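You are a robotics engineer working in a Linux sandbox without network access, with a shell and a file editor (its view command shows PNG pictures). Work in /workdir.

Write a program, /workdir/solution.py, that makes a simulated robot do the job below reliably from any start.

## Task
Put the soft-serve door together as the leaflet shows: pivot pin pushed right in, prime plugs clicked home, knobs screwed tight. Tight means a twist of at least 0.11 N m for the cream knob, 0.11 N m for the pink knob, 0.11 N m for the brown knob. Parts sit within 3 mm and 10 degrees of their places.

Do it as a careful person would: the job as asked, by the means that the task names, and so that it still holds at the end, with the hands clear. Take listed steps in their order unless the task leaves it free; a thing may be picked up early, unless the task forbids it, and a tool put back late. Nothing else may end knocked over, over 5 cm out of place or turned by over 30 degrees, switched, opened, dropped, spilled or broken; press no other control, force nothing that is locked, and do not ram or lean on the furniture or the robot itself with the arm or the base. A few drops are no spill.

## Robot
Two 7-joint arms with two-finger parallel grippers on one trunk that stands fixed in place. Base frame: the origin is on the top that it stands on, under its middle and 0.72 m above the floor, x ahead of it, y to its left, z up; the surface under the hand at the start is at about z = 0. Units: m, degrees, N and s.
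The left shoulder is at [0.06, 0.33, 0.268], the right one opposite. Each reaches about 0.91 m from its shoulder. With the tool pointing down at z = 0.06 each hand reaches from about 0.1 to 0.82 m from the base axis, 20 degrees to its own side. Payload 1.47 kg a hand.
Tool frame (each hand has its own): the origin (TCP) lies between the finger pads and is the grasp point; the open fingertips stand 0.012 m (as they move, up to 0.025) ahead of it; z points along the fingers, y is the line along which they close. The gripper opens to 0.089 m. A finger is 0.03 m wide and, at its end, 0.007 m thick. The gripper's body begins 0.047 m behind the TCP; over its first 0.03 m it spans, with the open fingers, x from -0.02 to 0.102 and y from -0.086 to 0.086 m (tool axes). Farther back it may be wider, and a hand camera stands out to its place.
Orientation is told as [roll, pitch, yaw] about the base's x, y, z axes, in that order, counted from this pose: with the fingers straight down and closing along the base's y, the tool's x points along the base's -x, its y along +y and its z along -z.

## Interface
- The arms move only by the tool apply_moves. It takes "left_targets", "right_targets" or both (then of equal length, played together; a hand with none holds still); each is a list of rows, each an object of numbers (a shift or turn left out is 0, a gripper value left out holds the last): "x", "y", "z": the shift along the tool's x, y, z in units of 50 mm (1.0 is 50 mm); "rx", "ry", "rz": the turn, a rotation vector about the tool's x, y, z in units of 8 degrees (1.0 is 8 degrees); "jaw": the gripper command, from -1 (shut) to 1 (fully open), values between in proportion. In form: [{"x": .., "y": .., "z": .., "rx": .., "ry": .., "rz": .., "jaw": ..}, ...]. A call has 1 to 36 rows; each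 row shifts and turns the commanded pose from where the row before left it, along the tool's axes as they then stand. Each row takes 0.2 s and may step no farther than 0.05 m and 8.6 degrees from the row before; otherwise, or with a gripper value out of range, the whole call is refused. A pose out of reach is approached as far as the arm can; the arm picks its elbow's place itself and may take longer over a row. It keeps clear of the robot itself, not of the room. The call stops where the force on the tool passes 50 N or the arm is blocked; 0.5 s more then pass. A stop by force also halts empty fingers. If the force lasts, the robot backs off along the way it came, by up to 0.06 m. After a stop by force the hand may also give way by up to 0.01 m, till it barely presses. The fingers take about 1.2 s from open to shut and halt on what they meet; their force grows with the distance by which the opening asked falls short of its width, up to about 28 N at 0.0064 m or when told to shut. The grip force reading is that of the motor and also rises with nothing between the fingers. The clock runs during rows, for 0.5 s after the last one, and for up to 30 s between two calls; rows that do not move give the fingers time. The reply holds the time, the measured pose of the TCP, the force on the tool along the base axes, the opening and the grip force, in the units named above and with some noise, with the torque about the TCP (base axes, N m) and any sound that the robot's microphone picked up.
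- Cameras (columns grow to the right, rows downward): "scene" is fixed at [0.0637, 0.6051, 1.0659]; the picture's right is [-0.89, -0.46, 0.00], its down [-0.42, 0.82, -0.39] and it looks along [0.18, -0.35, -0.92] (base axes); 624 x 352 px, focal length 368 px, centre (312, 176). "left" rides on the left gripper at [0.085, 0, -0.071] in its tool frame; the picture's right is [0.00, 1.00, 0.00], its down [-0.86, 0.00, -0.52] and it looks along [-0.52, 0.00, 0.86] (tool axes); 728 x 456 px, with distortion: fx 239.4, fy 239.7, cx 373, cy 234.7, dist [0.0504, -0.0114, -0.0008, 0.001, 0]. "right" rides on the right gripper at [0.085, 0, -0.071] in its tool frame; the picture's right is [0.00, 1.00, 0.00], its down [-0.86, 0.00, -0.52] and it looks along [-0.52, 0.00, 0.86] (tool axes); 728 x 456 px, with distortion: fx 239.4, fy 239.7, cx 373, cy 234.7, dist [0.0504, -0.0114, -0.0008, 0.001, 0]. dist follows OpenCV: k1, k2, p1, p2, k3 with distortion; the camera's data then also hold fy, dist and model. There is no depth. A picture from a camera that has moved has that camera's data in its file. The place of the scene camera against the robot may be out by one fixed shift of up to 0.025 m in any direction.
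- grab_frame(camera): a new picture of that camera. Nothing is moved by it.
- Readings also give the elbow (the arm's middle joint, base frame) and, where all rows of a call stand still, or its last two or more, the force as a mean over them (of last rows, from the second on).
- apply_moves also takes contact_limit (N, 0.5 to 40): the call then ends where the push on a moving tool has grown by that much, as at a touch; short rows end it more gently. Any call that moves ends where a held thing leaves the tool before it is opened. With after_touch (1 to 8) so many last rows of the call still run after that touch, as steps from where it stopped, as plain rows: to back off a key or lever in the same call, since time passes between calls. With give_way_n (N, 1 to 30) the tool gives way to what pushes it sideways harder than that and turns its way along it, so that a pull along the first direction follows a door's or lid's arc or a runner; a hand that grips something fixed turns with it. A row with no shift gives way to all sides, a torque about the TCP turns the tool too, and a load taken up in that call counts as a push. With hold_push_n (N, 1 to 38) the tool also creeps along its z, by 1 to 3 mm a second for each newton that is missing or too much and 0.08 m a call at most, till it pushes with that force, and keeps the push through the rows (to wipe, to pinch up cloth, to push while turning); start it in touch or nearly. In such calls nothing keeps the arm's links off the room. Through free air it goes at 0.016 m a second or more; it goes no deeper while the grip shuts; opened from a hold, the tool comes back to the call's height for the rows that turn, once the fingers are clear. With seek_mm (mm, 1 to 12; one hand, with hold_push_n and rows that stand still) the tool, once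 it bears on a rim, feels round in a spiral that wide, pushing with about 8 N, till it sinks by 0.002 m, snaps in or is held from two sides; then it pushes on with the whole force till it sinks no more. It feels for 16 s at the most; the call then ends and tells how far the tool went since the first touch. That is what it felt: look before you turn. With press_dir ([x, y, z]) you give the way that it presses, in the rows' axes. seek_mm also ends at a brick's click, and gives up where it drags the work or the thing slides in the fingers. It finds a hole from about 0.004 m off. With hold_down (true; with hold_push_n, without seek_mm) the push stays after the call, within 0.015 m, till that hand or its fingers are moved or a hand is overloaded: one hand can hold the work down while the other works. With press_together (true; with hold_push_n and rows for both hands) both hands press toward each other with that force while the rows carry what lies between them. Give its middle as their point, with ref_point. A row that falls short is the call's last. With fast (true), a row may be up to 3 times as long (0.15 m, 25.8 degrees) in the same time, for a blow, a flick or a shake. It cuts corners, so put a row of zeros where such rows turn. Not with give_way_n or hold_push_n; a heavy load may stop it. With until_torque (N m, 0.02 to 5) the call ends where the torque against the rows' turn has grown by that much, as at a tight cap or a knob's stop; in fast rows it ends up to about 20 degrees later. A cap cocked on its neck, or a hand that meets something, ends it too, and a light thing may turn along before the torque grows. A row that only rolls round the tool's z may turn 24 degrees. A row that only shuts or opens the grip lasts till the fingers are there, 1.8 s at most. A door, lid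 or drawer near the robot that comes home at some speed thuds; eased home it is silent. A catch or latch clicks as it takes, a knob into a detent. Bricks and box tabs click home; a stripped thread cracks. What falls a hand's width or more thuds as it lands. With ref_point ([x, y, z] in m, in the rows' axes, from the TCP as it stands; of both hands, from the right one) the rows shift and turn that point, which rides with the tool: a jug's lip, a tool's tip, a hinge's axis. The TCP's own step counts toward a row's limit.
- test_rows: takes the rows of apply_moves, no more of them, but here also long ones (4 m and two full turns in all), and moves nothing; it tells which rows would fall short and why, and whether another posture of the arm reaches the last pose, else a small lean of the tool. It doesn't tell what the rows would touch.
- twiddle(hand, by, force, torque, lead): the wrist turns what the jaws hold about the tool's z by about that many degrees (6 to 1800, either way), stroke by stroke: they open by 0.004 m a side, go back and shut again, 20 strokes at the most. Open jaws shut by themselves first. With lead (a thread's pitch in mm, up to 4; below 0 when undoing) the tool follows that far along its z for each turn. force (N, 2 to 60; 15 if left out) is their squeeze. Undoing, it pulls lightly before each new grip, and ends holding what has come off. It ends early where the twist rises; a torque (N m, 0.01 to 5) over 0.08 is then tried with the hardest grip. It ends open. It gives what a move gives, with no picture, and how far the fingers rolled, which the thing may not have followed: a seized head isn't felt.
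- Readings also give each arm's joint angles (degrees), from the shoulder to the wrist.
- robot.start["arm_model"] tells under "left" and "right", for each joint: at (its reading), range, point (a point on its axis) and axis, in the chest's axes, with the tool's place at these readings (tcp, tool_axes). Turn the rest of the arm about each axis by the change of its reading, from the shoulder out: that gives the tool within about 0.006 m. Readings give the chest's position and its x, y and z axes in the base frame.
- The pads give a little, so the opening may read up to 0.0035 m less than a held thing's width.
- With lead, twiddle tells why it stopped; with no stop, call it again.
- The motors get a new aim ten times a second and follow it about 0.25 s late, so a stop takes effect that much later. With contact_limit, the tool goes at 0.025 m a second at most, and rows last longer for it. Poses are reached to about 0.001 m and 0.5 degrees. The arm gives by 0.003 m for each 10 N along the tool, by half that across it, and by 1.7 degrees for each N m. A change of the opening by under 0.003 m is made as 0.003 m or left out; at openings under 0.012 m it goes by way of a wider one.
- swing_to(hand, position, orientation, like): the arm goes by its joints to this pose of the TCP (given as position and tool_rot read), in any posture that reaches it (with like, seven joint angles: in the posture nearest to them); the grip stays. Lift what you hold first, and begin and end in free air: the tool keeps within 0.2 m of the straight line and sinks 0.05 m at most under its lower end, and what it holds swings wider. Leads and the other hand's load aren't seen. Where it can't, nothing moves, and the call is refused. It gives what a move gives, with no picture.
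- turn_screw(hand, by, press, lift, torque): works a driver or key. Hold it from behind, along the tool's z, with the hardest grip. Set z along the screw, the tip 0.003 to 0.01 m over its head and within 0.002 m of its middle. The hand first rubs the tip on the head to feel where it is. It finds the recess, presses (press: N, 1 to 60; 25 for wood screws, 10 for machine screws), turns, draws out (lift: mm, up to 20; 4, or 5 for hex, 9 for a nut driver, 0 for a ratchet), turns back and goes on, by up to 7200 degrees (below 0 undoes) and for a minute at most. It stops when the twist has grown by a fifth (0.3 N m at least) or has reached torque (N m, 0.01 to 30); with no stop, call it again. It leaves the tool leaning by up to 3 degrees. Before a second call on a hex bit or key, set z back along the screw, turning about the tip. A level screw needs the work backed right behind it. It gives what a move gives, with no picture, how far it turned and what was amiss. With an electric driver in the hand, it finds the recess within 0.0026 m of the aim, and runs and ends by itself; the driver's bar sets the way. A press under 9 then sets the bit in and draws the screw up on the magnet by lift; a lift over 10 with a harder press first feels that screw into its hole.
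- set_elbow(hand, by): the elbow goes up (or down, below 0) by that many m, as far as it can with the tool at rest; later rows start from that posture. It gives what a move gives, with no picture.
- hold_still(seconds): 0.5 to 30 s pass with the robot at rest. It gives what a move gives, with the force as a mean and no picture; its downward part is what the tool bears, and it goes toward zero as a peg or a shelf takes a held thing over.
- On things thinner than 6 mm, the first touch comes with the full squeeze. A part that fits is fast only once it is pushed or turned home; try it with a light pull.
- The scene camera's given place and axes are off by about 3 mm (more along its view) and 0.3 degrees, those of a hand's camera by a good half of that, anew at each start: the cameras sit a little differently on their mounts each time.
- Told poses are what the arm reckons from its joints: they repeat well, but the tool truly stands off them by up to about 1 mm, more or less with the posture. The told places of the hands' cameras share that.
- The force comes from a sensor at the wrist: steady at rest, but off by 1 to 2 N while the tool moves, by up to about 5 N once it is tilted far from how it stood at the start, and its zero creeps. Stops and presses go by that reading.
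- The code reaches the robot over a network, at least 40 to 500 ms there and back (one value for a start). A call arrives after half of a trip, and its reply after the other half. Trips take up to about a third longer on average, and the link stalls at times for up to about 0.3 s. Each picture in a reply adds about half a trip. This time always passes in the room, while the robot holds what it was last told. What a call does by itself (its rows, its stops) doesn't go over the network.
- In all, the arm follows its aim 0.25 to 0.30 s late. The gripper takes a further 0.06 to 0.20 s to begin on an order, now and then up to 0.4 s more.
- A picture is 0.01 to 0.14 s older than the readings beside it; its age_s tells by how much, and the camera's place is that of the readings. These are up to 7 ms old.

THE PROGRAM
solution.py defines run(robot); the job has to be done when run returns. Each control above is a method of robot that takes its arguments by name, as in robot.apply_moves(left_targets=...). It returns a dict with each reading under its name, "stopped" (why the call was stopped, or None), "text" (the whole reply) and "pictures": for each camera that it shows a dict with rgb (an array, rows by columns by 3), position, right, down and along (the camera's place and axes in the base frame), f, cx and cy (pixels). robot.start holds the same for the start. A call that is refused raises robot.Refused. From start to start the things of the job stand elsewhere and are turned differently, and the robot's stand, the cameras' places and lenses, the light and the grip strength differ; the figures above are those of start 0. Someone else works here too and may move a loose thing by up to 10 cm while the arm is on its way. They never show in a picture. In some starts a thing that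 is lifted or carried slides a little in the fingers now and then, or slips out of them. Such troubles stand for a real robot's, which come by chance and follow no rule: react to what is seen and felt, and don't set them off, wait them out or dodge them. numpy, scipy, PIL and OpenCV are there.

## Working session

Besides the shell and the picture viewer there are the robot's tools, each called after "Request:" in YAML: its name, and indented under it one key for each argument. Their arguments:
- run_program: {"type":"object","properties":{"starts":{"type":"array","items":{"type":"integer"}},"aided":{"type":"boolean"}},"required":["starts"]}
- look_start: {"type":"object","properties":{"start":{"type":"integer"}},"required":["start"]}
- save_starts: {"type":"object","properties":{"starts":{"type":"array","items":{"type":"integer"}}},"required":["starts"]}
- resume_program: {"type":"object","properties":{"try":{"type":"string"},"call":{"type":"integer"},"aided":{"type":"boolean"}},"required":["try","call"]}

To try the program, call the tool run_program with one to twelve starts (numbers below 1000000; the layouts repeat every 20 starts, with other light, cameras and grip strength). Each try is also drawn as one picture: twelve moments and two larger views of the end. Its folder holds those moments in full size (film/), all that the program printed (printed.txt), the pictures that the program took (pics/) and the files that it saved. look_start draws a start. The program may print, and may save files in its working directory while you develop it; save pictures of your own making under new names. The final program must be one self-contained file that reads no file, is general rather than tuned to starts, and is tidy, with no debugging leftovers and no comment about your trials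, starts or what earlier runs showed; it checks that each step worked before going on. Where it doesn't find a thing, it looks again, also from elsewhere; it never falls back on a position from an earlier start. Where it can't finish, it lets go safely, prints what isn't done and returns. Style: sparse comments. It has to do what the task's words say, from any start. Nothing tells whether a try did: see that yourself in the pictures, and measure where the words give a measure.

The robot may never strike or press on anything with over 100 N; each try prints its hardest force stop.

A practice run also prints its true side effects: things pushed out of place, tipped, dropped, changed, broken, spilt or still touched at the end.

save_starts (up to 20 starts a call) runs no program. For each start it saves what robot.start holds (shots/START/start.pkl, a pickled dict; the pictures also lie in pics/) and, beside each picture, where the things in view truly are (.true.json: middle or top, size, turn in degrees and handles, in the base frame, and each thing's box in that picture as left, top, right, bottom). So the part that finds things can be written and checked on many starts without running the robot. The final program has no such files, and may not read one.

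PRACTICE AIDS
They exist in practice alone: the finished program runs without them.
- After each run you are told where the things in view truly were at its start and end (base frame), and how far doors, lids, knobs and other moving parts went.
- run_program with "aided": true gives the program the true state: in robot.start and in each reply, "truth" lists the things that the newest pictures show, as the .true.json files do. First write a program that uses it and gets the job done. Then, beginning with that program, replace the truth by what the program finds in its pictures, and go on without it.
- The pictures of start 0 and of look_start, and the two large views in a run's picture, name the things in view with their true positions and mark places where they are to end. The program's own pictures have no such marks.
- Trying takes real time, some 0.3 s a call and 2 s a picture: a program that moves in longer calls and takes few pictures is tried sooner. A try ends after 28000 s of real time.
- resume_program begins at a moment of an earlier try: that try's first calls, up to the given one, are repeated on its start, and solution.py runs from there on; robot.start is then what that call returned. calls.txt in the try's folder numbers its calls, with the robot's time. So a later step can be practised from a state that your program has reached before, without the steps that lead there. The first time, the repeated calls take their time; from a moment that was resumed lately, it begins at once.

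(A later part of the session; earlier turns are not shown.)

```bash
cd /workdir; cat dev/head.py; sed -n 1,470p dev/job.py
```

```text
"""Puts the soft-serve door together, working from the hand cameras' pictures."""
import math
from contextlib import suppress
from dataclasses import dataclass, replace
from functools import lru_cache
from itertools import islice, product

import cv2
import numpy as np
from scipy.spatial.transform import Rotation



@dataclass
class Kind:
    """How one sort of part is handled. Lengths in mm, along the part's axis from its leading end."""
    shape: Shape
    length: float
    width: float     # between the fingers
    spread: float    # opening that clears it
    tips: float      # where the fingertips go
    sunk: float      # depth in the rack
    entry: float     # depth in the door
    shorts: range    # how far from its seat it may be let go on purpose
    slack: float     # how much earlier it may stop and still be well inside
    push: float      # N
    symmetry: float  # degrees after which it looks the same; 0 for round
    spins: tuple     # turns of the hand about the part's axis
    leans: tuple = (0, 6, 11, 16, 21, 27, -8, -16, -24)
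    tilts: tuple = (0,)


ANY = (0, 30, -30, 60, -60, 90, -90, 135, -135, 180)
KINDS = {
    'seal': Kind(SEAL, 4, 19, 42, -4, 5, 12, range(7, 16), 7, 4, 0, (0, 15, -15, 180, 165, -165), (0, 8, -8, 15, -15), (0, 5, -5, 9, -9)),
    'liner': Kind(LINER, 90, 34, 46, 81.6, 35, 79, range(1), 36, 9, 0, ANY),
    'valve': Kind(VALVE, 82, 25, 35, 68, 35, 55, range(10), 25, 6, 180, (0, 30, -30, 50, -50, 70, -70, 180, 150, -150)),
    'lever': Kind(LEVER, 71, 11, 24, 27, 9, 21, range(1), 1.5, 4, 360, (0, 30, -30, 60, -60)),
    'pin': Kind(PIN, 174, 6, 22, 103, 12, 154, range(69, 70), 45, 5, 0, (0, 8, -8, 16, -16, 24, -24), (0,)),
    'card': Kind(CARD, 60, 3, 20, 27, 20, 12, range(1), 6, 4, 360, (-90, 90)),
    'plug': Kind(PLUG, 40, 18, 30, 25, 23, 22, range(12, 13), 4, 12, 0, ANY),
    'knob': Kind(KNOB, 48, 26, 40, 24, 12, 6, range(1), 2, 4, 0, ANY),
}
TOE = 6
# Where along its axis a loose part can be pinched, and how wide it is there.
WAISTS = {
    'seal': ((2, 19),),
    'liner': ((85, 34), (50, 24), (30, 24)),
    'valve': ((70, 25), (30, 18)),
    'lever': ((47, 11), (56, 11), (38, 11), (5, 17), (16, TOE)),
    'pin': ((103, 6), (75, 6), (48, 6), (166, 17)),
    'card': ((52, 3), (52, 50), (30, 50), (8, 50), (8, 3), (0, 60), (18, 60), (-18, 60)),
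    'plug': ((31, 18), (8, 10)),
    'knob': ((35, 26), (5, 18)),
}
ALONG_Y = pose(turn=(90, 0, 0))
TWIST = 0.16
THREAD = 6
CAGE = 5.5
LUG = 13.4
FLAT = 'seal', 'card'
# The parts that go straight to the door once they are found again, and how far short of the seat they are let go.
DIRECT = {'seal': 5, 'card': 0, 'plug': 12}
GOALS = 'home', 'stand', 'lie'


class Stand:
    """The door or a rack, with the parts that are on it."""

    def __init__(self, name, shape, plate=None):
        self.name, self.shape, self.plate = name, shape, plate
        self.frame = None
        self.parts = {}

    def members(self, but=None):
        return [(self.shape, np.eye(4))] + [(part.kind.shape, place) for part, place in self.parts.items() if part is not but]


class Part:
    def __init__(self, name, rack, slot, seat):
        self.name, self.sort = name, name.split()[-1]
        self.kind = KINDS[self.sort]
        self.rack, self.slot, self.seat = rack, slot, seat
        self.last_seen, self.misses, self.blocked = None, 0, []
        rack.parts[self] = slot

    def by_faces(self):
        return self.sort == 'card' and self.kind.width < CAGE

    def grip(self, spin, lean, tilt):
        """The tool's pose in the part's frame."""
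        if self.sort == 'pin':
            tips = inv(ALONG_Y) @ at(0, -self.kind.tips, -12, 90)
        else:
            tips = at(z=self.kind.tips + 8 * abs(np.sin(np.radians(lean))), yaw=180)
        return at(yaw=spin) @ tips @ DOWN @ pose(turn=(tilt, -lean, 0)) @ at(z=-reach_of_tips(self.kind.width))

    def seats(self, spin):
        """The part's places in the door that are as good as each other, the handiest for this spin first."""
        step = self.kind.symmetry
        turns = [step * round(-spin / step)] if step else [other - spin for other in self.kind.spins]
        return [self.seat @ at(yaw=turn) for turn in turns]


class Job:
    def __init__(self, robot):
        self.robot = robot
        self.hand = self.spare = self.before = self.leaflet = self.held = None
        self.door = Stand('door', DOOR)
        seals = Stand('seal rack', SEAL_RACK, (-30, 30, -85, 85, 11))
        valves = Stand('valve rack', VALVE_RACK, (-75, 85, -85, 85, 41.6))
        levers = Stand('lever rack', LEVER_RACK, (-70, 140, -90, 90, 15))
        self.racks = seals, valves, levers
        rows = {'left': 55, 'middle': 0, 'right': -55}.items()
        self.todo = [Part(f'{side} seal', seals, at(0, y, 19), at(0, y, 122)) for side, y in rows]
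        self.todo += [Part(f'{side} liner', valves, at(55, y, 7), at(0, y, 46)) for side, y in rows]
        self.todo += [Part(f'{side} valve', valves, at(0, y, 7), at(0, y, 81)) for side, y in rows]
        self.todo += [Part(f'{side} lever', levers, at(0, y, 6), at(-32.3, y, 137.5)) for side, y in rows]
        self.todo += [Part('pivot pin', levers, at(125, 84, 32.5) @ ALONG_Y, at(-32.3, 74, 147.7) @ ALONG_Y)]
        self.todo += [Part(f'{name} card', levers, at(-55, y0, 15), at(42.4, y, 122)) for name, y0, y in (('vanilla', -40, 55), ('chocolate', 40, -55))]
        self.todo += [Part(f'{side} plug', valves, at(-50, 28 * s, 19), at(2, 102 * s, 103)) for side, s in (('left', 1), ('right', -1))]
        self.todo += [Part(f'{name} knob', levers, at(70, y0, 15), at(-32.3, y, 203)) for name, y0, y in (('cream', 0, 55), ('pink', -55, 0), ('brown', 55, -55))]

    def bodies(self, but=None):
        """All that is known to stand on the table, except for one stand or part."""
        stands = [s for s in (self.door, *self.racks) if s is not but and s.frame is not None]
        return [body for stand in stands for body in placed(stand.members(but), stand.frame)]

    def layout(self):
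        """Each stand and each part on it, with its shape and pose."""
        stands = (self.door, *self.racks)
        return {**{s: (s.shape, s.frame) for s in stands}, **{p: (p.kind.shape, s.frame @ T) for s in stands for p, T in s.parts.items()}}

    def find(self, stand, views, middle, span, yaws):
        members, others, found = stand.members(), self.bodies(stand), []
        for _, guess in locate(views, members, middle, span, yaws, stand.plate):
            frame = fit(views, members, guess, (10, 10, 2, 0.05, 0.05, 5), others)[0]
            found.append((*support(views, placed(members, frame), others), frame))
        share, count, frame = max(found, key=lambda f: f[0])
        log('FIND', stand.name, flat(frame), [(round(f[0], 2), f[1]) for f in found])  # dev
        if share > 0.45 and count > 80:
            stand.frame = frame
            return True
        return False

    def survey(self):
        """Finds the door and the racks, and chooses the nearer arm for the work."""
        hands, views, door = [Hand(self.robot, side) for side in ('left', 'right')], [], self.door
        for x, y in ((320, 300), (440, 220), (240, 420)):
            for hand in sorted(hands, key=lambda h: abs(h.pose[1, 3])):
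                hand.travel(at(x, y * np.sign(hand.base[1]), 360, 180) @ DOWN)
                views.append(hand.look())
            if (self.find(door, views, (0.27, 0), (0.15, 0.5), np.arange(-40, 41, 2))
                    and all(self.find(rack, views, (0.25, door.frame[1, 3]), (0.25, 0.5), np.arange(-90, 90, 3)) for rack in self.racks)):
                break
        else:
            raise Trouble('the door or a rack was not found')
        self.spare, self.hand = sorted(hands, key=lambda h: h.base[1] * door.frame[1, 3])
        self.spare.travel(at(300, 500 * np.sign(self.spare.base[1]), 360, 180) @ DOWN)
        self.calibrate()
        self.sort_colours(self.racks[2])
        self.before = self.overview(), self.layout()
        self.leaflet = self.find_leaflet(list(self.before[0].values()))

    def find_leaflet(self, views):
        members, behind = [(LEAFLET, np.eye(4))], carry(self.door.frame, (0.32, 0, 0))[:2]
        guesses = [locate(views, members, behind, (0.1, 0.2), yaw + np.arange(-3, 4, 2), cell=3 * MM)[0][1] for yaw in range(-24, 25, 8)]
        frames = [fit(views, members, guess, (10, 30, 1, 0.05, 0.05, 3), reaches=(12, 8, 5, 3, 2))[0] for guess in guesses]
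        return LEAFLET_ZONE, max(frames, key=lambda frame: support(views, placed(members, frame))[0])

    def overview(self):
        """Pictures of the whole work place, always from the same spots."""
        hand, views, middle = self.hand, {}, self.door.frame[1, 3] / MM
        for x, y in ((260, -300), (450, -330), (450, -110), (260, -110), (260, 110), (450, 110), (450, 330), (260, 300)):
            if hand.travel(at(x, middle + y, 360, 180) @ DOWN):
                views[x, y] = hand.look()
                tag('over', spot=(x, y))  # dev
        return views

    def sort_colours(self, rack):
        """Tells the cards and the knobs apart by their colours."""
        view, colours = self.refind(rack)[-1], {}
        named = {part.name: part for part in rack.parts}
        for sort, spots in (('card', np.mgrid[0:1, -20:21:4, 30:58:2]), ('knob', np.mgrid[-4:5:2, -4:5:2, 36:41:2])):
            colours[sort] = []
            for part in (part for part in rack.parts if part.sort == sort):
                points = carry(rack.frame @ part.slot, spots.reshape(3, -1).T * MM)
                rgb = np.median(view.sample(view.project(points))[~view.covered(points, self.bodies(part))], 0)
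                colours[sort].append((rgb.sum(), 1 - rgb[1] / rgb[0], part.slot))
        chocolate, vanilla = sorted(colours['card'], key=lambda c: c[0])
        brown, *light = sorted(colours['knob'], key=lambda c: c[0])
        cream, pink = sorted(light, key=lambda c: c[1])
        log('COLOURS', [(round(float(c[0]), 2), round(float(c[1]), 2), round(c[2][1, 3] / MM)) for c in (vanilla, chocolate, cream, pink, brown)])  # dev
        for name, found in (('vanilla card', vanilla), ('chocolate card', chocolate), ('cream knob', cream), ('pink knob', pink), ('brown knob', brown)):
            named[name].slot = rack.parts[named[name]] = found[2]

    def calibrate(self):
        hand, door, views = self.hand, self.door, []
        for yaw in (120, 180, 240):
            goal = door.frame @ at(5, 0, 230, yaw) @ DOWN
            hand.move(goal) if views else hand.travel(goal)
            views.append(hand.look())
        door.frame, hand.trim = fit(views, door.members(), lifted_to(door.frame, 0), (5, 5, 0.7, 0.02, 0.02, 2),
                                    reaches=(8, 5, 3, 2, 1.5), trim_sigma=(1.7, 1.7, 1.7, 0.17, 0.17, 0.17))
        log('CAL', flat(door.frame), apart(np.eye(4), hand.trim).round(2).tolist(), support(views, placed(door.members(), door.frame)))  # dev
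        tag('cal', frame=door.frame)  # dev

    def room(self, tool, part, kind=None):
        """The gap (mm) that the hand keeps when it comes down to this pose; the fingers may go closer than the rest."""
        kind = kind or part.kind
        fingers, body = [carry(tool, np.vstack(points)) for points in zip(hand_outline(kind.width), hand_outline(kind.spread))]
        room = min(4 * fingers[:, 2].min(), body[:, 2].min()) / MM
        for shape, T in sorted(self.bodies(part), key=lambda body: math.dist(body[1][:2, 3], tool[:2, 3])):
            if room < 1 or math.dist(T[:2, 3], tool[:2, 3]) > 0.35:
                break
            points = np.maximum(np.r_[fingers, body], (-np.inf, -np.inf, T[2, 3]))
            gaps = shape.gaps(carry(inv(T), points), T[2, 2] > 0.9)
            room = min(room, 4 * gaps[:len(fingers)].min(), gaps[len(fingers):].min())
        return room

    def release(self, part, grip, spin):
        """A seat for the part and how far short of it to let go, or None if this grip can't serve at the door."""
        for seat in part.seats(spin):
            if all(self.hand.reaches(self.door.frame @ seat @ at(z=mm) @ grip) for mm in (part.kind.shorts[0], part.kind.entry + 10)):
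                for short in part.kind.shorts:
                    if self.room(self.door.frame @ seat @ at(z=short) @ grip, part) > 3:
                        return seat, short

    def plans(self, part):
        """The grips that have room and are in reach at the rack and at the door, best first, each with its release."""
        kind, options = part.kind, []
        for spin, lean, tilt in product(kind.spins, kind.leans, kind.tilts):
            take = part.rack.frame @ part.slot @ part.grip(spin, lean, tilt)
            room = self.room(take, part)
            wrist = np.linalg.norm(carry(take, (0, 0, -0.25))[:2] - self.spare.base) / MM
            if room > 2:
                cost = 0.08 * abs(spin) + abs(lean) + 2 * abs(tilt) + 5 * max(0, 6 - room) + 0.5 * max(0, 220 - wrist)
                options.append((cost, spin, lean, tilt, room))
        for _, spin, lean, tilt, room in sorted(options):
            grip = part.grip(spin, lean, tilt)
            release = self.hand.reaches(part.rack.frame @ part.slot @ grip) and self.release(part, grip, spin)
            if release:
                log('GRIP', np.array((spin, lean, tilt, room, apart(part.seat, release[0])[5], release[1])))  # dev
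                yield grip, *release

    def refit(self, part, check):
        """Corrects the rack's pose from a new picture; tells whether it stands about where it stood."""
        rack, view = part.rack, self.hand.look()
        others = self.bodies(rack)
        frame = fit([view], rack.members(), lifted_to(rack.frame, 0), (6, 6, 0.4, 0.02, 0.02, 3), others, (10, 7, 4, 3, 2, 1.5))[0]
        share = support([view], placed(rack.members(), frame), others)
        own = support([view], [(part.kind.shape, frame @ part.slot)], others + placed(rack.members(), frame))
        log('REFIT', apart(rack.frame, frame), np.round(share, 2).tolist(), np.round(own, 2).tolist(), 'at', flat(frame @ part.slot), truth(part.sort, (frame @ part.slot)[:3, 3]))  # dev
        tag('rack', part=part.name, frame=frame, slot=part.slot, present=[p.name for p in rack.parts])  # dev
        if share[0] < 0.4:
            return False
        rack.frame = frame
        if check and own[0] < 0.5:
            raise Lost('it is not in its rack')
        return True

    def refind(self, rack):
        hand, views = self.hand, []
        x, y = rack.frame[:2, 3] / MM
        for spot in ((max(x + 60, 280), y), (320, y + 120), (320, y - 120)):
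            if hand.travel(at(*spot, CRUISE, 180) @ DOWN):
                views.append(hand.look())
                tag('refind', rack=rack.name)  # dev
                if self.find(rack, views, rack.frame[:2, 3], (0.16, 0.16), heading(rack.frame) + np.arange(-60, 61, 3)):
                    return views
        raise Trouble(f'the {rack.name} was not found')

    def approach(self, part):
        """Brings the open fingers round the part. Gives the plan's release, or None if the rack was moved."""
        hand, touches = self.hand, 0
        for grip, *release in self.plans(part):
            def over(mm):
                return raised(part.rack.frame @ part.slot @ grip, mm)

            high = max(60, 145 - height(over(0)))
            if not hand.travel(over(high)):
                continue
            hand.jaws(part.kind.spread)
            for up, down in ((high, 25), (25, 0)):
                if not self.refit(part, down and not part.misses):
                    self.refind(part.rack)
                    return None
                if not (hand.move(over(up), contact_limit=4) and hand.can_move(over(0)) and hand.move(over(down), contact_limit=4)):
                    log('TOUCH')  # dev
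                    touches += bool(hand.stopped)
                    break
            else:
                return release
            if touches > 2:
                raise Lost('it is not where it stood')
        raise Trouble('it is out of reach')

    def pick(self, part):
        part.kind = KINDS[part.sort]
        release = next(filter(None, (self.approach(part) for _ in range(4))), None)
        if not release:
            raise Trouble('its rack keeps moving')
        del part.rack.parts[part]
        return self.take(part, part.rack.frame @ part.slot), *release

    def take(self, part, T):
        """Shuts the fingers on the part at the pose T and lifts it. Gives the grip."""
        hand, kind = self.hand, part.kind
        for _ in range(2):
            hand.jaws(kind.width if part.sort == 'seal' else 0)
            if hand.holds(kind.width):
                break
        else:
            hand.jaws(kind.spread)
            raise Lost('the grip missed it')
        self.held = part, inv(T) @ hand.pose
        hand.move(raised(hand.aim, kind.sunk + 8), contact_limit=12)
        return self.held[1]

    def peek(self, part, grip, name, view=None):  # dev
        view or self.hand.look()  # dev
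        T = self.hand.pose @ inv(grip)  # dev
        centre = carry(T, (15.5 * MM * (part.sort == 'lever'), 0, part.kind.length / 2 * MM))  # dev
        t = truth(part.sort, centre)  # dev
        if t and np.linalg.norm(t[0] - centre / MM) < 45:  # dev
            log('HELD', name, (self.hand.pose[:3, :3].T @ (t[0] - centre / MM)), round((t[1] + 90 - heading(T) + 180) % 360 - 180), t[2])  # dev
        tag(name, part=part.name, grip=grip, door=self.door.frame)  # dev

    def ring_offset(self, view, T):
        """Where the middle of the red ring near T lies in T's plane (mm)."""
        grid = np.mgrid[-27:27.1:0.5, -24:24.1:0.5, 3:4].reshape(3, -1).T
        red = redness(view.sample(view.project(carry(T, grid * MM))))
        log('RED', round(red.sum() / 4), red @ grid[:, :2] / (red.sum() + 1e-9))  # dev
        if red.sum() / 4 < 150:
            raise Lost('it is not to be seen')
        return red @ grid[:, :2] / red.sum()

    def regrip(self, part, grip, views, doubtful):
        """The grip as the pictures show it, as a part may slide in the fingers."""
        shape, tool = part.kind.shape, views[0].tool
        if not self.hand.holds(part.kind.width):
            raise Lost('it is not in the fingers')
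        if part.sort == 'seal' or part.by_faces():
            return grip
        T = tool @ inv(grip)
        if part.sort == 'card':
            fits = [fit(views[:1], [(shape, np.eye(4))], T @ at(z=mm), (6, 1, 4, 1, 6, 1), reaches=(8, 6, 4, 3, 2, 1.5))[0] for mm in (0, -4, -8)]
            return inv(max(fits, key=lambda T: held_support(views, shape, T))) @ tool
        down = tool[:3, :3] @ (-tool[2, :3] * (1, 0, 1)) * MM
        pinch = tool @ at(z=17)
        slides = [(lambda mm: pose(down * mm) @ T, np.arange(-2, 25, 0.5))]
        if part.sort == 'pin':
            slides = [(lambda mm: T @ at(z=mm), np.arange(-20, 20.1, 0.5))]
        elif doubtful:
            slides.append((lambda angle: pinch @ pose(turn=angle * Y) @ inv(pinch) @ T, np.arange(-14, 14.1, 0.5)))
        if part.kind.symmetry:
            slides.append((lambda angle: T @ at(yaw=angle), np.arange(-24, 24.1, 0.5)))
        for _ in range(3):
            options = [(held_support(views, shape, T) + 0.03, T)]
            for moved, values in slides:
                scores = scan(views, shape, moved, values)
                if scores.max() > scores[np.abs(values) <= 2].max() + 0.08:
                    options.append((held_support(views, shape, moved(values[scores.argmax()])), moved(values[scores.argmax()])))
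            best = max(options, key=lambda option: option[0])[1]
            if best is T:
                break
            log('SLIDE', apart(T, best), np.round([o[0] for o in options], 2).tolist())  # dev
            T = best
        return inv(T) @ tool

    def gauge(self, part, grip, spot):
        """The grip as it shows when the part is lowered till it touches a flat spot: a card slides, the pin tips."""
        hand, level = self.hand, spot @ grip
        hand.move(raised(level, 30), contact_limit=4)
        missed = hand.move(raised(level, -3 if part.sort == 'card' else -22), 1.5, contact_limit=2)
        early = 0 if missed else height(hand.pose) - height(level)
        log('GAUGE', round(early, 1), missed)  # dev
        hand.move(raised(hand.aim, 10))
        if part.sort == 'card':
            return at(z=early) @ grip
        pinch = grip @ at(z=13)
        return pinch @ pose(turn=-np.degrees(early * MM / pinch[2, 3]) * Y) @ inv(pinch) @ grip

    def insert(self, part, grip, stand, place, short):
        """Carries the part to a place on a stand, sets it in and lets go."""
        hand, kind, frame = self.hand, part.kind, stand.frame
        axis, depth, slack = Z, kind.sunk, 12 if part.sort == 'pin' else 4
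        if stand is self.door:
            axis, depth, slack = (frame @ place)[:3, 2], kind.entry, kind.slack

        def out(mm):
            return pose(axis * mm * MM) @ frame @ place

        def left():
            return (hand.pose - out(short) @ grip)[:3, 3] @ axis / MM

        for attempt in range(4):
            aside = lifted_to(at(30) @ out(depth + 10) @ grip, CRUISE)
            if not (hand.move(aside) if attempt else hand.travel(aside)):
                break
            views = [hand.look()]
            tag('cruise', part=part.name)  # dev
            if not hand.move(raised(out(depth + 10) @ grip, 40)):
                break
            views.insert(0, hand.look())
            self.peek(part, grip, 'high', views[0])  # dev
            grip = self.regrip(part, grip, views, attempt > 0)
            if attempt and part.by_faces():
                grip = self.gauge(part, grip, out(depth) @ at(5))
            if attempt and part.sort == 'pin' and stand is self.door:
                grip = self.gauge(part, grip, raised(out(depth - 7), LUG))
                hand.move(hand.aim @ at(20))
            self.held = part, grip
            hand.move(out(depth + 10) @ grip, contact_limit=4)
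            view = hand.look()
            self.peek(part, grip, 'low', view)  # dev
            others = self.bodies() + [(kind.shape, view.tool @ inv(grip))]
            frame = fit([view], [(stand.shape, np.eye(4))], stand.frame, (0.7, 0.7, 0.2, 0.02, 0.02, 0.2), others, (3, 2, 1.5))[0]
            hand.move(out(depth + 6) @ grip, contact_limit=4)
            hand.move(out(short or -3) @ grip, 2, contact_limit=kind.push)
            before = np.inf
            log('LEFT', round(left(), 1))  # dev
            while slack < left() < before - 1 and (attempt or part.sort not in ('seal', 'pin')):
                before = left()
                hand.seek(-axis, kind.push)
                log('SEEK', round(left(), 1))  # dev
            if left() <= slack:
                if part.by_faces():
                    hand.move(raised(hand.aim, 0.7))
                    hand.jaws(CAGE)
                hand.jaws(kind.spread - 2)
                stand.parts[part], self.held = place, None
                return
            self.peek(part, grip, 'stuck')  # dev
            hand.move(pose(axis * (depth + 10 - short - left()) * MM) @ hand.aim, contact_limit=15)
            hand.move(raised(hand.aim, 30))
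        raise Stuck('it does not go in')

    def above(self, part, mm):
        """The tool upright over the part in the door, this far above its top."""
        x, y, z = carry(self.door.parts[part], (0, 0, part.kind.length * MM)) / MM
        return self.door.frame @ at(x, y, z + mm, 180) @ DOWN

    def push_pin(self, part, out):
        """Pushes the pin, which stands out by this much at most, home with the edge of the shut fingers."""
        hand = self.hand
        x, y, z = carry(part.seat, (0, 0, (part.kind.length + 15.5) * MM)) / MM
        home = self.door.frame @ at(x, y, z + 17, 90) @ DOWN
        hand.move(lifted_to(hand.aim, height(home) + 40))
        hand.move(home @ at(out + 12, 0, -40))
        hand.jaws(0)
        hand.move(home @ at(out + 12), contact_limit=4)
        for force in (12, 20):
            hand.move(home @ at(-14), 3, contact_limit=force)
            log('PUSHED', apart(home, hand.pose))  # dev
            if apart(home, hand.pose)[0] < 2:
                break
        hand.move(hand.aim @ at(10))

    def press(self, part, rise, most):
        """Presses a part that stands this much too high home with the shut fingers, no harder than it needs."""
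        hand, touch = self.hand, reach_of_tips(0)
        hand.move(self.above(part, touch + rise + 20))
        hand.jaws(0)
        hand.move(self.above(part, touch + rise + 4), contact_limit=4)
        hand.move(self.above(part, touch), 1.5, contact_limit=5)
        for force in range(10, most + 1, 3):
            hand.lean_on(force)
            log('PRESSED', force, apart(self.above(part, touch), hand.pose)[:3], 'snap' in hand.text)  # dev
            if height(hand.pose) < height(self.above(part, touch + 1.5)):
                break
        hand.move(raised(hand.aim, rise + 10))

    def turn_valve(self, part, yaw):
        hand, half = self.hand, at(yaw=np.clip(yaw, -20, 20) / 2)
        hand.jaws(part.kind.spread)
        hand.move(self.above(part, 35) @ inv(half))
        if hand.move(self.above(part, 14) @ inv(half), contact_limit=4):
            hand.jaws(0)
            hand.move(self.above(part, 14) @ half)
            hand.jaws(part.kind.spread)
```

```bash
cd /workdir; sed -n 470,915p dev/job.py
```

```text
            hand.jaws(part.kind.spread)

    def tighten(self, part):
        """Screws a knob down in short strokes that keep the camera clear of the arm."""
        hand, turned = self.hand, 0
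        self.door.parts[part] = raised(self.door.parts[part], -THREAD)
        level = self.above(part, part.kind.tips + reach_of_tips(part.kind.width) - part.kind.length)
        outward = level[:2, 3] - hand.base
        start = level @ at(yaw=heading(level) - np.degrees(np.arctan2(outward[1], outward[0])) - 65)
        while turned < 360 * (THREAD + 4):
            hand.move(raised(start, max(0, THREAD - turned / 360)), contact_limit=10)
            reply = self.robot.twiddle(hand=hand.side, by=130, lead=1.0, torque=TWIST)
            hand.note(reply)
            hand.aim = hand.pose
            if hand.opening < part.kind.width + 4:
                hand.jaws(part.kind.spread - 2)
            if 'rose to the torque' in (reply['stopped'] or ''):
                log('TIGHT', turned)  # dev
                return
            turned += 130
        raise Trouble('it does not come tight')

    def standing(self, part, view, T):
        """How far out along its axis (mm) the part stands from the pose T."""
        values = np.arange(-3, 20 if part.sort == 'lever' else 45, 0.5)
        scores = scan([view], part.kind.shape, lambda mm: T @ at(z=mm), values, self.bodies(part))
        log('STANDS', values[scores.argmax()], round(scores.max(), 2), round(scores[values < 3].max(), 2), truth(part.sort, (T @ at(z=30))[:3, 3]))  # dev
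        if scores.max() < 0.42:
            raise Lost('it is not to be seen')
        return values[scores.argmax()] * (scores.max() > scores[values < 3].max() + 0.05)

    def valve_yaw(self, part, view, T):
        values, others = np.arange(-40, 40.1, 1), self.bodies(part)
        yaw = values[scan([view], VALVE, lambda angle: T @ at(yaw=angle), values, others).argmax()]
        return apart(T, fit([view], [(VALVE, np.eye(4))], T @ at(yaw=yaw), (0.7, 0.7, 0.5, 0.05, 0.05, 3), others, (3, 2, 1.5))[0])[5]

    def leaning(self, part, view, T):
        values = np.arange(-8, 8.1, 0.5)
        scores = scan([view], CARD, lambda angle: T @ pose(turn=angle * Y), values, self.bodies(part))
        log('STANDS', values[scores.argmax()], round(scores.max(), 2), round(scores[np.abs(values) < 2].max(), 2), truth(part.sort, (T @ at(z=30))[:3, 3]))  # dev
        if scores.max() < 0.42:
            raise Lost('it is not to be seen')
        return scores[np.abs(values) < 2].max() < 0.8 * scores.max()

    def right_card(self, part, T):
        """Stands a leaning card up by closing the fingers loosely round it."""
        hand = self.hand
        tool = min((T @ part.grip(spin, 0, 0) for spin in (-90, 90)), key=lambda tool: abs(hand.posture(tool)[6]))
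        hand.jaws(part.kind.spread + 4)
        hand.move(raised(tool, 60))
        if hand.move(tool, contact_limit=4):
            hand.jaws(CAGE)
            hand.jaws(part.kind.spread)

    def settle(self, part):
        """Looks at the part in the door and brings it right home."""
        hand, part.kind = self.hand, KINDS[part.sort]
        for attempt in range(4):
            if slant(hand.aim @ DOWN) > 30:
                hand.travel(self.above(part, 75))
            hand.move(lifted_to(hand.aim, height(self.above(part, 75))))
            hand.move(self.above(part, 75))
            view, T = hand.look(), self.door.frame @ self.door.parts[part]
            tag('done', part=part.name, door=self.door.frame, seat=self.door.parts[part])  # dev
            if part.sort == 'seal':
                if np.linalg.norm(self.ring_offset(view, T)) > 7:
                    raise Lost('it lies beside its seat')
                return
            if part.sort == 'card':
                if not self.leaning(part, view, T) or attempt > 1:
                    return
                self.right_card(part, T)
                continue
            rise = self.standing(part, view, T)
            if rise > 2.9 and part.sort in ('lever', 'knob', 'pin'):
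                raise Trouble('it is not right in')
            if rise > 2.9:
                self.press(part, rise, 37 if part.sort == 'plug' else 13)
                continue
            yaw = self.valve_yaw(part, view, T) if part.sort == 'valve' else 0
            log('YAW', round(yaw, 1)) if yaw else 0  # dev
            if abs(yaw) < 2.2:
                return
            self.turn_valve(part, yaw)
        raise Trouble('it does not go home')

    def mount(self, part):
        grip, seat, short = self.pick(part)
        self.insert(part, grip, self.door, seat, short)
        if part.sort == 'pin':
            self.push_pin(part, short + part.kind.slack)
        elif part.sort == 'plug':
            self.press(part, 16, 37)
        elif part.sort == 'knob':
            self.tighten(part)

    def fit_part(self, part):
        """Takes the part from wherever it is to its seat in the door."""
        for _ in range(30):
            try:
                if self.held:
                    Rescue(self, part).put_away()
                elif part in part.rack.parts:
                    self.mount(part)
                elif part in self.door.parts:
                    return self.settle(part)
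                else:
                    Rescue(self, part).retrieve()
            except Stuck:
                log('NOTE stuck')  # dev
                continue
            except Lost as lost:
                log('NOTE', lost)  # dev
                self.held, part.misses = None, part.misses + 1
                for stand in (self.door, part.rack):
                    stand.parts.pop(part, None)
                if part.misses > 8:
                    raise
        raise Trouble('all attempts failed')

    def withdraw(self):
        """Puts away whatever is still in the fingers and takes the hand clear."""
        if self.held:
            Rescue(self, self.held[0]).put_away()
        self.hand.travel(self.door.frame @ at(90, 0, 360, 180) @ DOWN)


class Rescue:
    """Finds a part that fell and brings it back, by way of the bare table if one grip can't do it."""

    rng = np.random.default_rng(0)

    def __init__(self, job, part):
        self.job, self.hand, self.part = job, job.hand, part
        self.shape, self.length = part.kind.shape, part.kind.length
        self.fixtures = [job.leaflet, (MAST, np.eye(4))]
        self.spots = self.bare_spots()

    def middle(self, T):
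        return carry(T, Z * self.length / 2 * MM)

    def lowest(self, T):
        return carry(T, self.shape.outline())[:, 2].min() / MM

    def crowded(self, tool):
        """Whether the hand would come close to the leaflet or the robot's mast."""
        return clearance(carry(tool, np.vstack(hand_outline(50))), self.fixtures) < 5

    def within_reach(self, tool):
        return self.hand.reaches(tool) and clearance(self.hand.forearm(tool), self.job.bodies(self.part) + self.fixtures) > 72

    def close_ups(self, T):
        hand, views = self.hand, []
        x, y, z = self.middle(T) / MM
        outward = np.degrees(np.arctan2(y * MM - hand.base[1], x * MM - hand.base[0]))
        for yaw in (110, 180, 250):
            for back in (0, 60, 120, -60):
                spots = [at(x, y, up, outward) @ at(-back, 0, 0, yaw) @ DOWN for up in np.arange(z + 100 + abs(back), CRUISE + 40, 20)]
                spot = next((s for s in spots if self.job.room(s, self.part) > 45 and not self.crowded(s)), None)
                if spot is not None and hand.reaches(spot) and hand.travel(spot):
                    views.append(hand.look())
                    tag('close', part=self.part.name, guess=T, state=state(self.job))  # dev
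                    break
        return views

    def colours(self, view, T, spots):
        """The colours at those of the part's spots (mm) that show."""
        points = carry(T, spots * MM)
        uv = view.project(points)
        return view.sample(uv)[view.inside(uv) & ~view.covered(points, self.job.bodies())]

    def right_way_up(self, views, T):
        """Turns a card's pose over if its word shows at the foot, and a seal's if it looks down."""
        upright = T[2, 2] if self.part.sort == 'seal' else 0
        for view in views if self.part.sort == 'card' else ():
            facing = carry(inv(T), view.eye[:3, 3]) - Z * self.length / 2 * MM
            rows = [self.colours(view, T, np.array([(1.5 * np.sign(facing[0]), y, z) for y in range(-18, 19) if abs(y) > 6])) for z in (42, 49, 56, 18, 11, 4)]
            if min(map(len, rows)) > 5:
                word, foot = np.abs(np.reshape([row.mean() for row in rows], (2, 3)) @ (1, -2, 1))
                upright += (word - foot) * abs(facing[0]) / np.linalg.norm(facing)
        log('UP', round(upright, 2)) if self.part.sort == 'card' else 0  # dev
        return T @ at(z=self.length) @ DOWN if upright < 0 else T

    def plausible(self, views, T):
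        """Whether the part could rest like this, is not taken for another one, and is red if it is a seal."""
        points, bodies = carry(T, self.shape.outline()), self.job.bodies()
        gap = min(self.lowest(T), clearance(points, bodies))
        taken = any(shape is self.shape and np.linalg.norm(self.middle(B) - self.middle(T)) < 6 * MM for shape, B in bodies)
        if self.part.sort == 'seal':
            ring = np.vstack([self.colours(view, T, Shape().ring((0, 0, 2), 14.7).marks[:, :3]) for view in views])
            if redness(ring).sum() < 0.5 * len(ring) + 5:
                return False
        return self.lowest(T) > -4 and gap < 13 and not taken and clearance(self.middle(T)[None], self.fixtures) > 0

    def resting(self, T):
        """The pose, raised by a little if it sinks into the table or a stand."""
        points = carry(T, self.shape.outline()) - Z * (2.1 if self.part.sort == 'seal' else 0.1) * MM
        for mm in np.arange(0, 2.1, 0.25):
            lifted = points + Z * mm * MM
            if lifted[:, 2].min() > 0 and clearance(lifted, [(s.shape, s.frame) for s in (self.job.door, *self.job.racks)]) > 0:
                return raised(T, mm)
        return T

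    def measure(self, views, guesses):
        """How well the pictures show the part near one of the guesses, and its exact pose there."""
        shape, others, found = self.shape, self.job.bodies(), [(0, None)]
        for T in guesses if len(views) > 1 else ():
            for turns in [np.arange(0, 180, 5)] * 2 if self.part.sort == 'valve' else [(0,)]:
                scores = sum(scan([view], shape, lambda angle: T @ at(yaw=angle), turns, others) for view in views)
                T = fit(views, [(shape, np.eye(4))], T @ at(yaw=turns[np.argmax(scores)]), (3, 3, 3, 4, 4, 8), others, (4, 3, 2, 1.5))[0]
            share, count = support(views, [(shape, T)], others)
            share *= min(1, count / (0.45 * support(views, [(shape, T)])[1] + 1))
            on_door = DOOR.gaps(carry(inv(self.job.door.frame), self.middle(T)[None]))[0] < 25
            found.append(((share - 0.08 * on_door) * self.plausible(views, T), T))
        share, T = max(found, key=lambda f: f[0])
        centre = carry(T, (15.5 * MM * (self.part.sort == 'lever'), 0, self.length / 2 * MM)) if share else 0  # dev
        t = truth(self.part.sort, centre)  # dev
        log('CONFIRM', round(share, 2), *((centre / MM).round(), round(slant(T)), 'e', t and round(np.linalg.norm(t[0] - centre / MM))) if share > 0.45 else ())  # dev
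        tag('close', found=T, share=share)  # dev
        return share, self.resting(self.right_way_up(views, T)) if share else None

    def examine(self, guess, views=(), maps=(), poses=()):
        """Looks for the part from close by, round a guess and among other likely poses."""
        close = self.close_ups(guess)
        poses = poses or [scatter(self.rng.normal(self.middle(guess), (0.025, 0.025, 0.01), (400, 3)), self.length, self.rng)]
        parts = [body for thing, body in self.job.layout().items() if isinstance(thing, Part)]
        sharp = [clues(view, view.clear_pixels() * self.tint(view), parts, 2) for view in close]
        guesses = [guess]
        for _ in range(3 if close else 0):
            poses = [*poses, variants(guesses[-1], self.length, self.rng)]
            guesses.append(best_pose([*views, *close], [*maps, *sharp], self.shape, self.length, poses, self.rng)[1])
            poses = []
        return self.measure(close, guesses)

    def tint(self, view):
        """Where the picture's colours allow for the part."""
        return cv2.dilate(redness(view.rgb) if self.part.sort == 'seal' else 1 - greenness(view.rgb), np.ones((5, 5)))

    def sightings(self):
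        """Looks for the part where it was last seen, round its rack, then wherever something new shows."""
        job, part, length = self.job, self.part, self.length
        if part.last_seen is not None:
            guess, part.last_seen = part.last_seen, None
            share, T = self.examine(guess)
            yield share + 0.07, T
        job.refind(part.rack)
        yield self.examine(part.rack.frame @ part.slot)
        (before, old), now, new = job.before, job.overview(), job.layout()
        moved = [thing for thing in old if thing not in new or np.abs(old[thing][1] - new[thing][1]).max() > 0.02]
        arrived = [new[thing] for thing in moved if thing in new]
        views = [view for spot, view in now.items() if spot in before]
        news = [novelty(before[spot], view) * self.tint(view) for spot, view in now.items() if spot in before]
        maps = [clues(view, changed, arrived) for view, changed in zip(views, news)]
        found = []
        for cloud in newcomers(views, news, job.bodies() + self.fixtures, [old[thing] for thing in moved] + arrived, job.door.frame[1, 3]):
            poses = scatter(cloud, length, self.rng)
            found.append((*best_pose(views, maps, self.shape, length, [poses], self.rng), poses))
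        tag('over', state=state(job), lost=part.name)  # dev
        log('GUESSES', [round(float(f[0]), 1) for f in sorted(found, key=lambda f: -f[0])][:3])  # dev
        for _, guess, poses in sorted(found, key=lambda f: -f[0]):
            yield self.examine(guess, views, maps, [poses])

    def search(self):
        """The part's pose by the first sure sighting, or else by the best fair one."""
        best = 0, None
        for sighting in self.sightings():
            best = max(best, sighting, key=lambda s: s[0])
            if best[0] > 0.63:
                break
        if best[0] < (0.5 if self.part.misses > 2 else 0.55):
            raise Lost('it was not found again')
        return best[1]

    def grips(self, T):
        """The ways to pinch the part where it lies, best first, each with a kind to suit."""
        sort, options = self.part.sort, []
        bites = (9, 6.5, 4.5, 3.3, 2.2) + {'seal': (1.2,), 'card': (0.6,)}.get(sort, ())
        for rank, (waist, width) in enumerate(WAISTS[sort]):
            kind = replace(KINDS[sort], width=width, spread=KINDS[sort].spread if sort == 'seal' else width + 9)
            spins = np.arange(0, 360, 6 if abs(T[2, 2]) < 0.9 else 15) + np.degrees(np.arctan2(T[2, 1], T[2, 0]))
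            toe = (sort, width) == ('lever', TOE)
            middle = at(z=30) @ ALONG_Y if width == self.length else at(26 * toe)
            for spin in np.array([0, 180]) + 90 * (width < CAGE) if sort == 'card' or toe else spins:
                pivot = middle @ at(z=waist, yaw=spin) @ DOWN
                x, y, z = (T @ pivot)[2, :3]
                roll, plumb = np.degrees(np.arcsin(min(1, abs(y)))), np.degrees(np.arctan2(-x, -z))
                for lean, bite, side in product((0, 15, -15, 30, -30, 39, -39, 47, -47), bites, (0, 1, -1)) if roll < 33 else ():
                    grip = pivot @ pose(turn=(plumb + lean) * Y) @ at(side * (15.5 - bite), 0, bite - reach_of_tips(width))
                    cost = 0.1 * abs(lean) + 0.4 * roll + 2 * abs(side) + 3 * rank - 3 * bite + self.rng.uniform(0, 2 + 8 * max(0, self.part.misses - 1))
                    if side * lean >= 0:
                        options.append((cost, grip, kind))
        return [option[1:] for option in sorted(options, key=lambda option: option[0])]

    def backed_off(self, tool):
        """The tool 20 mm up, in the plane of its fingers."""
        up = tool[:3, :3] @ (tool[2, :3] * (1, 0, 1))
        return pose(20 * MM * up / np.linalg.norm(up)) @ tool

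    def room_for(self, T, grip, kind):
        """The room (mm) on the way to this grip; none if the hand would meet the part elsewhere than between its fingers."""
        if any(np.abs(apart(tool, T @ grip) / (4, 4, 4, 12, 12, 12)).max() < 1 for tool in self.part.blocked):
            return 0
        room = self.job.room(T @ grip, self.part, kind)
        if room > 1 and self.part.sort != 'seal':
            pinched = hand_shape(kind.width + 3).gaps(carry(inv(grip), self.shape.outline())).min() == 0
            room = 0 if pinched else min(room, self.shape.gaps(carry(grip, hand_outline(kind.spread)[1])).min())
        if room > 1:
            room = 0 if self.crowded(T @ grip) else min(room, self.job.room(self.backed_off(T @ grip), self.part, kind))
        return room

    def bare_spots(self):
        """The roomiest place on the table to either side of the door, that of the working arm first."""
        def merit(spot):
            return min(shape.gaps(carry(inv(T), spot[None, :3, 3]), True)[0] for shape, T in bodies) - 300 * spot[0, 3]

        bodies, own = self.job.bodies() + self.fixtures, np.sign(self.hand.base[1])
        return [max((self.job.door.frame @ at(x, side * 400) for x in range(160, 320, 20)), key=merit) for side in (own, -own)]

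    def can_set_up(self, grip, kind):
        """Whether the part can be set upright with this grip, and the fingers drawn off it."""
        return (self.part.sort == 'pin' or slant(grip @ DOWN) < 54) and kind.width in (KINDS[self.part.sort].width, 50)

    def lying(self, grip, kind):
        """The held part's pose just over the origin in which its middle can come lowest."""
        def drop(T):
            return (self.middle(T)[2] - carry(T, points)[:, 2].min()) / MM

        points = np.r_[self.shape.outline(), carry(grip, np.vstack(hand_outline(kind.width)))]
        options = [DOWN @ pose(turn=(roll, 0, 0)) @ pose(turn=lean * Y) @ inv(grip) for roll in (0, 15, -15, 30, -30) for lean in range(-33, 46, 3)]
        T = min(options, key=lambda T: drop(T) + 0.03 * slant(T @ grip @ DOWN))
        return raised(pose(-self.middle(T)) @ T, drop(T) + 10)

    def places(self, goal, grip, kind, room):
        """The part's poses that this grip can serve: at home, standing on the table or lying on it; the handiest first."""
        def awkwardness(place):
            return slant(place @ grip @ DOWN) + 0.02 * abs(heading(place @ grip) % 360 - 180) + 30 * place[0, 2] * (goal == 'lie')

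        part, job, sort = self.part, self.job, self.part.sort
        turns = np.arange(0, 360, 15) + np.degrees(np.arctan2(grip[0, 1], grip[1, 1]))
        if goal == 'home':
            home = job.door.frame @ part.seat @ at(z=DIRECT[sort] + 4 * (sort == 'seal')) if sort in DIRECT else part.rack.frame @ part.slot
            groups = [[home @ at(yaw=turn) for turn in {'lever': (0,), 'card': (0, 180)}.get(sort, turns)]]
        elif goal == 'stand':
            groups = [[spot @ at(z=12 * (sort == 'seal'), yaw=turn) for turn in turns[::2]] for spot in self.spots if sort not in ('pin', 'card', 'liner')]
        else:
            lying = self.lying(grip, kind)
            groups = [[spot @ at(yaw=yaw) @ lying for yaw in range(0, 360, 20)] for spot in self.spots]
        for group in groups if goal == 'lie' or self.can_set_up(grip, kind) else ():
            yield from islice((place for place in sorted(group, key=awkwardness) if slant(place @ grip @ DOWN) < 55
                               and job.room(place @ grip, part, kind) > room and not self.crowded(place @ grip) and self.within_reach(place @ grip)), 3)

    def plans(self, T):
        """Grips for the part where it lies; first those that take it home, and among them first those with room to spare."""
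        def serves(grip, kind):
            return self.within_reach(T @ grip) and next(self.places(goal, grip, kind, 4.5), None) is not None

        grips = self.grips(T)
        room_for = lru_cache(None)(lambda i: self.room_for(T, *grips[i]))
        for goal, room in [*product(GOALS, (6, 2.5)), ('lie', 1)]:
            usable = (plan for i, plan in enumerate(grips) if (goal == 'lie' or self.can_set_up(*plan)) and room_for(i) > room)
            for grip, kind in islice((plan for plan in islice(usable, 400 if goal == 'lie' else 120) if serves(*plan)), 2):
                log('PLAN', goal, room, kind.width, brief(T @ grip).round(), (inv(grip @ at(z=reach_of_tips(kind.width))) @ at(z=WAISTS[self.part.sort][0][0]))[[0, 2], 3] / MM)  # dev
                yield grip, kind

    def put_away(self):
        """Takes the part in the fingers to its rack or straight to the door, or else sets it down on the table."""
        job, hand, part = self.job, self.hand, self.part
        for goal in GOALS:
            grip = job.held[1]
            place = next((place for place in self.places(goal, grip, part.kind, 3)
                          if hand.travel(lifted_to(place @ grip, CRUISE)) and hand.can_move(place @ grip)), None)
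            if place is None:
                continue
            log('PLAN', goal, brief(place @ grip).round())  # dev
            if goal != 'home':
                hand.move(raised(place @ grip, 10), contact_limit=3)
                hand.move(raised(place @ grip, -25), 1.5, contact_limit=2)
                hand.jaws(part.kind.spread)
                job.held, part.last_seen = None, hand.pose @ inv(grip)
                return
            with suppress(Stuck):
                if part.sort in DIRECT:
                    seat = part.seat @ at(yaw=heading(inv(job.door.frame) @ place))
                    return job.insert(part, grip, job.door, seat, DIRECT[part.sort])
                job.insert(part, grip, part.rack, inv(part.rack.frame) @ place, 0)
                del part.rack.parts[part]
                return
        raise Trouble('there is no place to set it down')

    def in_slot(self, T):
        """Whether the part sits in its rack; if so, its slot is adjusted to how it sits."""
        part = self.part
        off = inv(part.rack.frame @ part.slot) @ T
        foot, top = carry(off, np.outer((0, self.length * MM), Z)) / MM
        if max(np.hypot(*foot[:2]), np.hypot(*top[:2]) - 2) > 3.5 or abs(foot[2]) > (12 if part.sort == 'pin' else 3) or slant(off) > 12:
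            return False
        shifts = {'seal': at(*foot[:2]), 'pin': at(z=min(foot[2], 0)), 'valve': at(yaw=(heading(off) + 90) % 180 - 90)}
        part.slot = part.rack.parts[part] = part.slot @ shifts.get(part.sort, np.eye(4))
        return True

    def retrieve(self):
        """Finds the part, and picks it up unless it is in its rack."""
        hand, part = self.hand, self.part
        part.kind = KINDS[part.sort]
        hand.rise()
        hand.jaws(89)
        T = self.search()
        if self.in_slot(T):
            return
        part.last_seen = T
        for grip, kind in self.plans(T):
            tool, part.kind = T @ grip, kind
            hand.jaws(kind.spread)
            if not (hand.travel(lifted_to(self.backed_off(tool), CRUISE)) and hand.can_move(self.backed_off(tool))):
                continue
            thin = part.sort in FLAT and self.job.room(raised(tool, -2), part) < 1
            if hand.move(self.backed_off(tool), contact_limit=5):
                hand.move(raised(tool, -3 * thin), 1.5, contact_limit=2.5)
            if height(hand.pose) > height(tool) + (2 if part.sort in FLAT and hand.stopped else 3.5):
                log('TOUCH', round(height(hand.pose) - height(tool)))  # dev
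                part.blocked.append(tool)
                hand.move(self.backed_off(hand.aim))
                raise Lost('the fingers met something on their way to it')
            self.job.take(part, T)
            part.last_seen = None
            return
        part.last_seen = None
        raise Lost('it lies where the fingers cannot take it')


def run(robot):
    job = Job(robot)
    try:
        job.survey()
        while job.todo:
            log('PART', job.todo[0].name)  # dev
            job.fit_part(job.todo[0])
            job.todo.pop(0)
    except (Trouble, robot.Refused) as trouble:
        log('TROUBLE', trouble)  # dev
        print(f'Stopped before the {job.todo[0].name} was fitted: {trouble}.')
        print('Not done:', ', '.join(part.name for part in job.todo))
        job.hand.look(); tag('trouble', part=job.todo[0].name, state=state(job))  # dev
    if job.hand:
        with suppress(Trouble, robot.Refused):
            job.withdraw()
```

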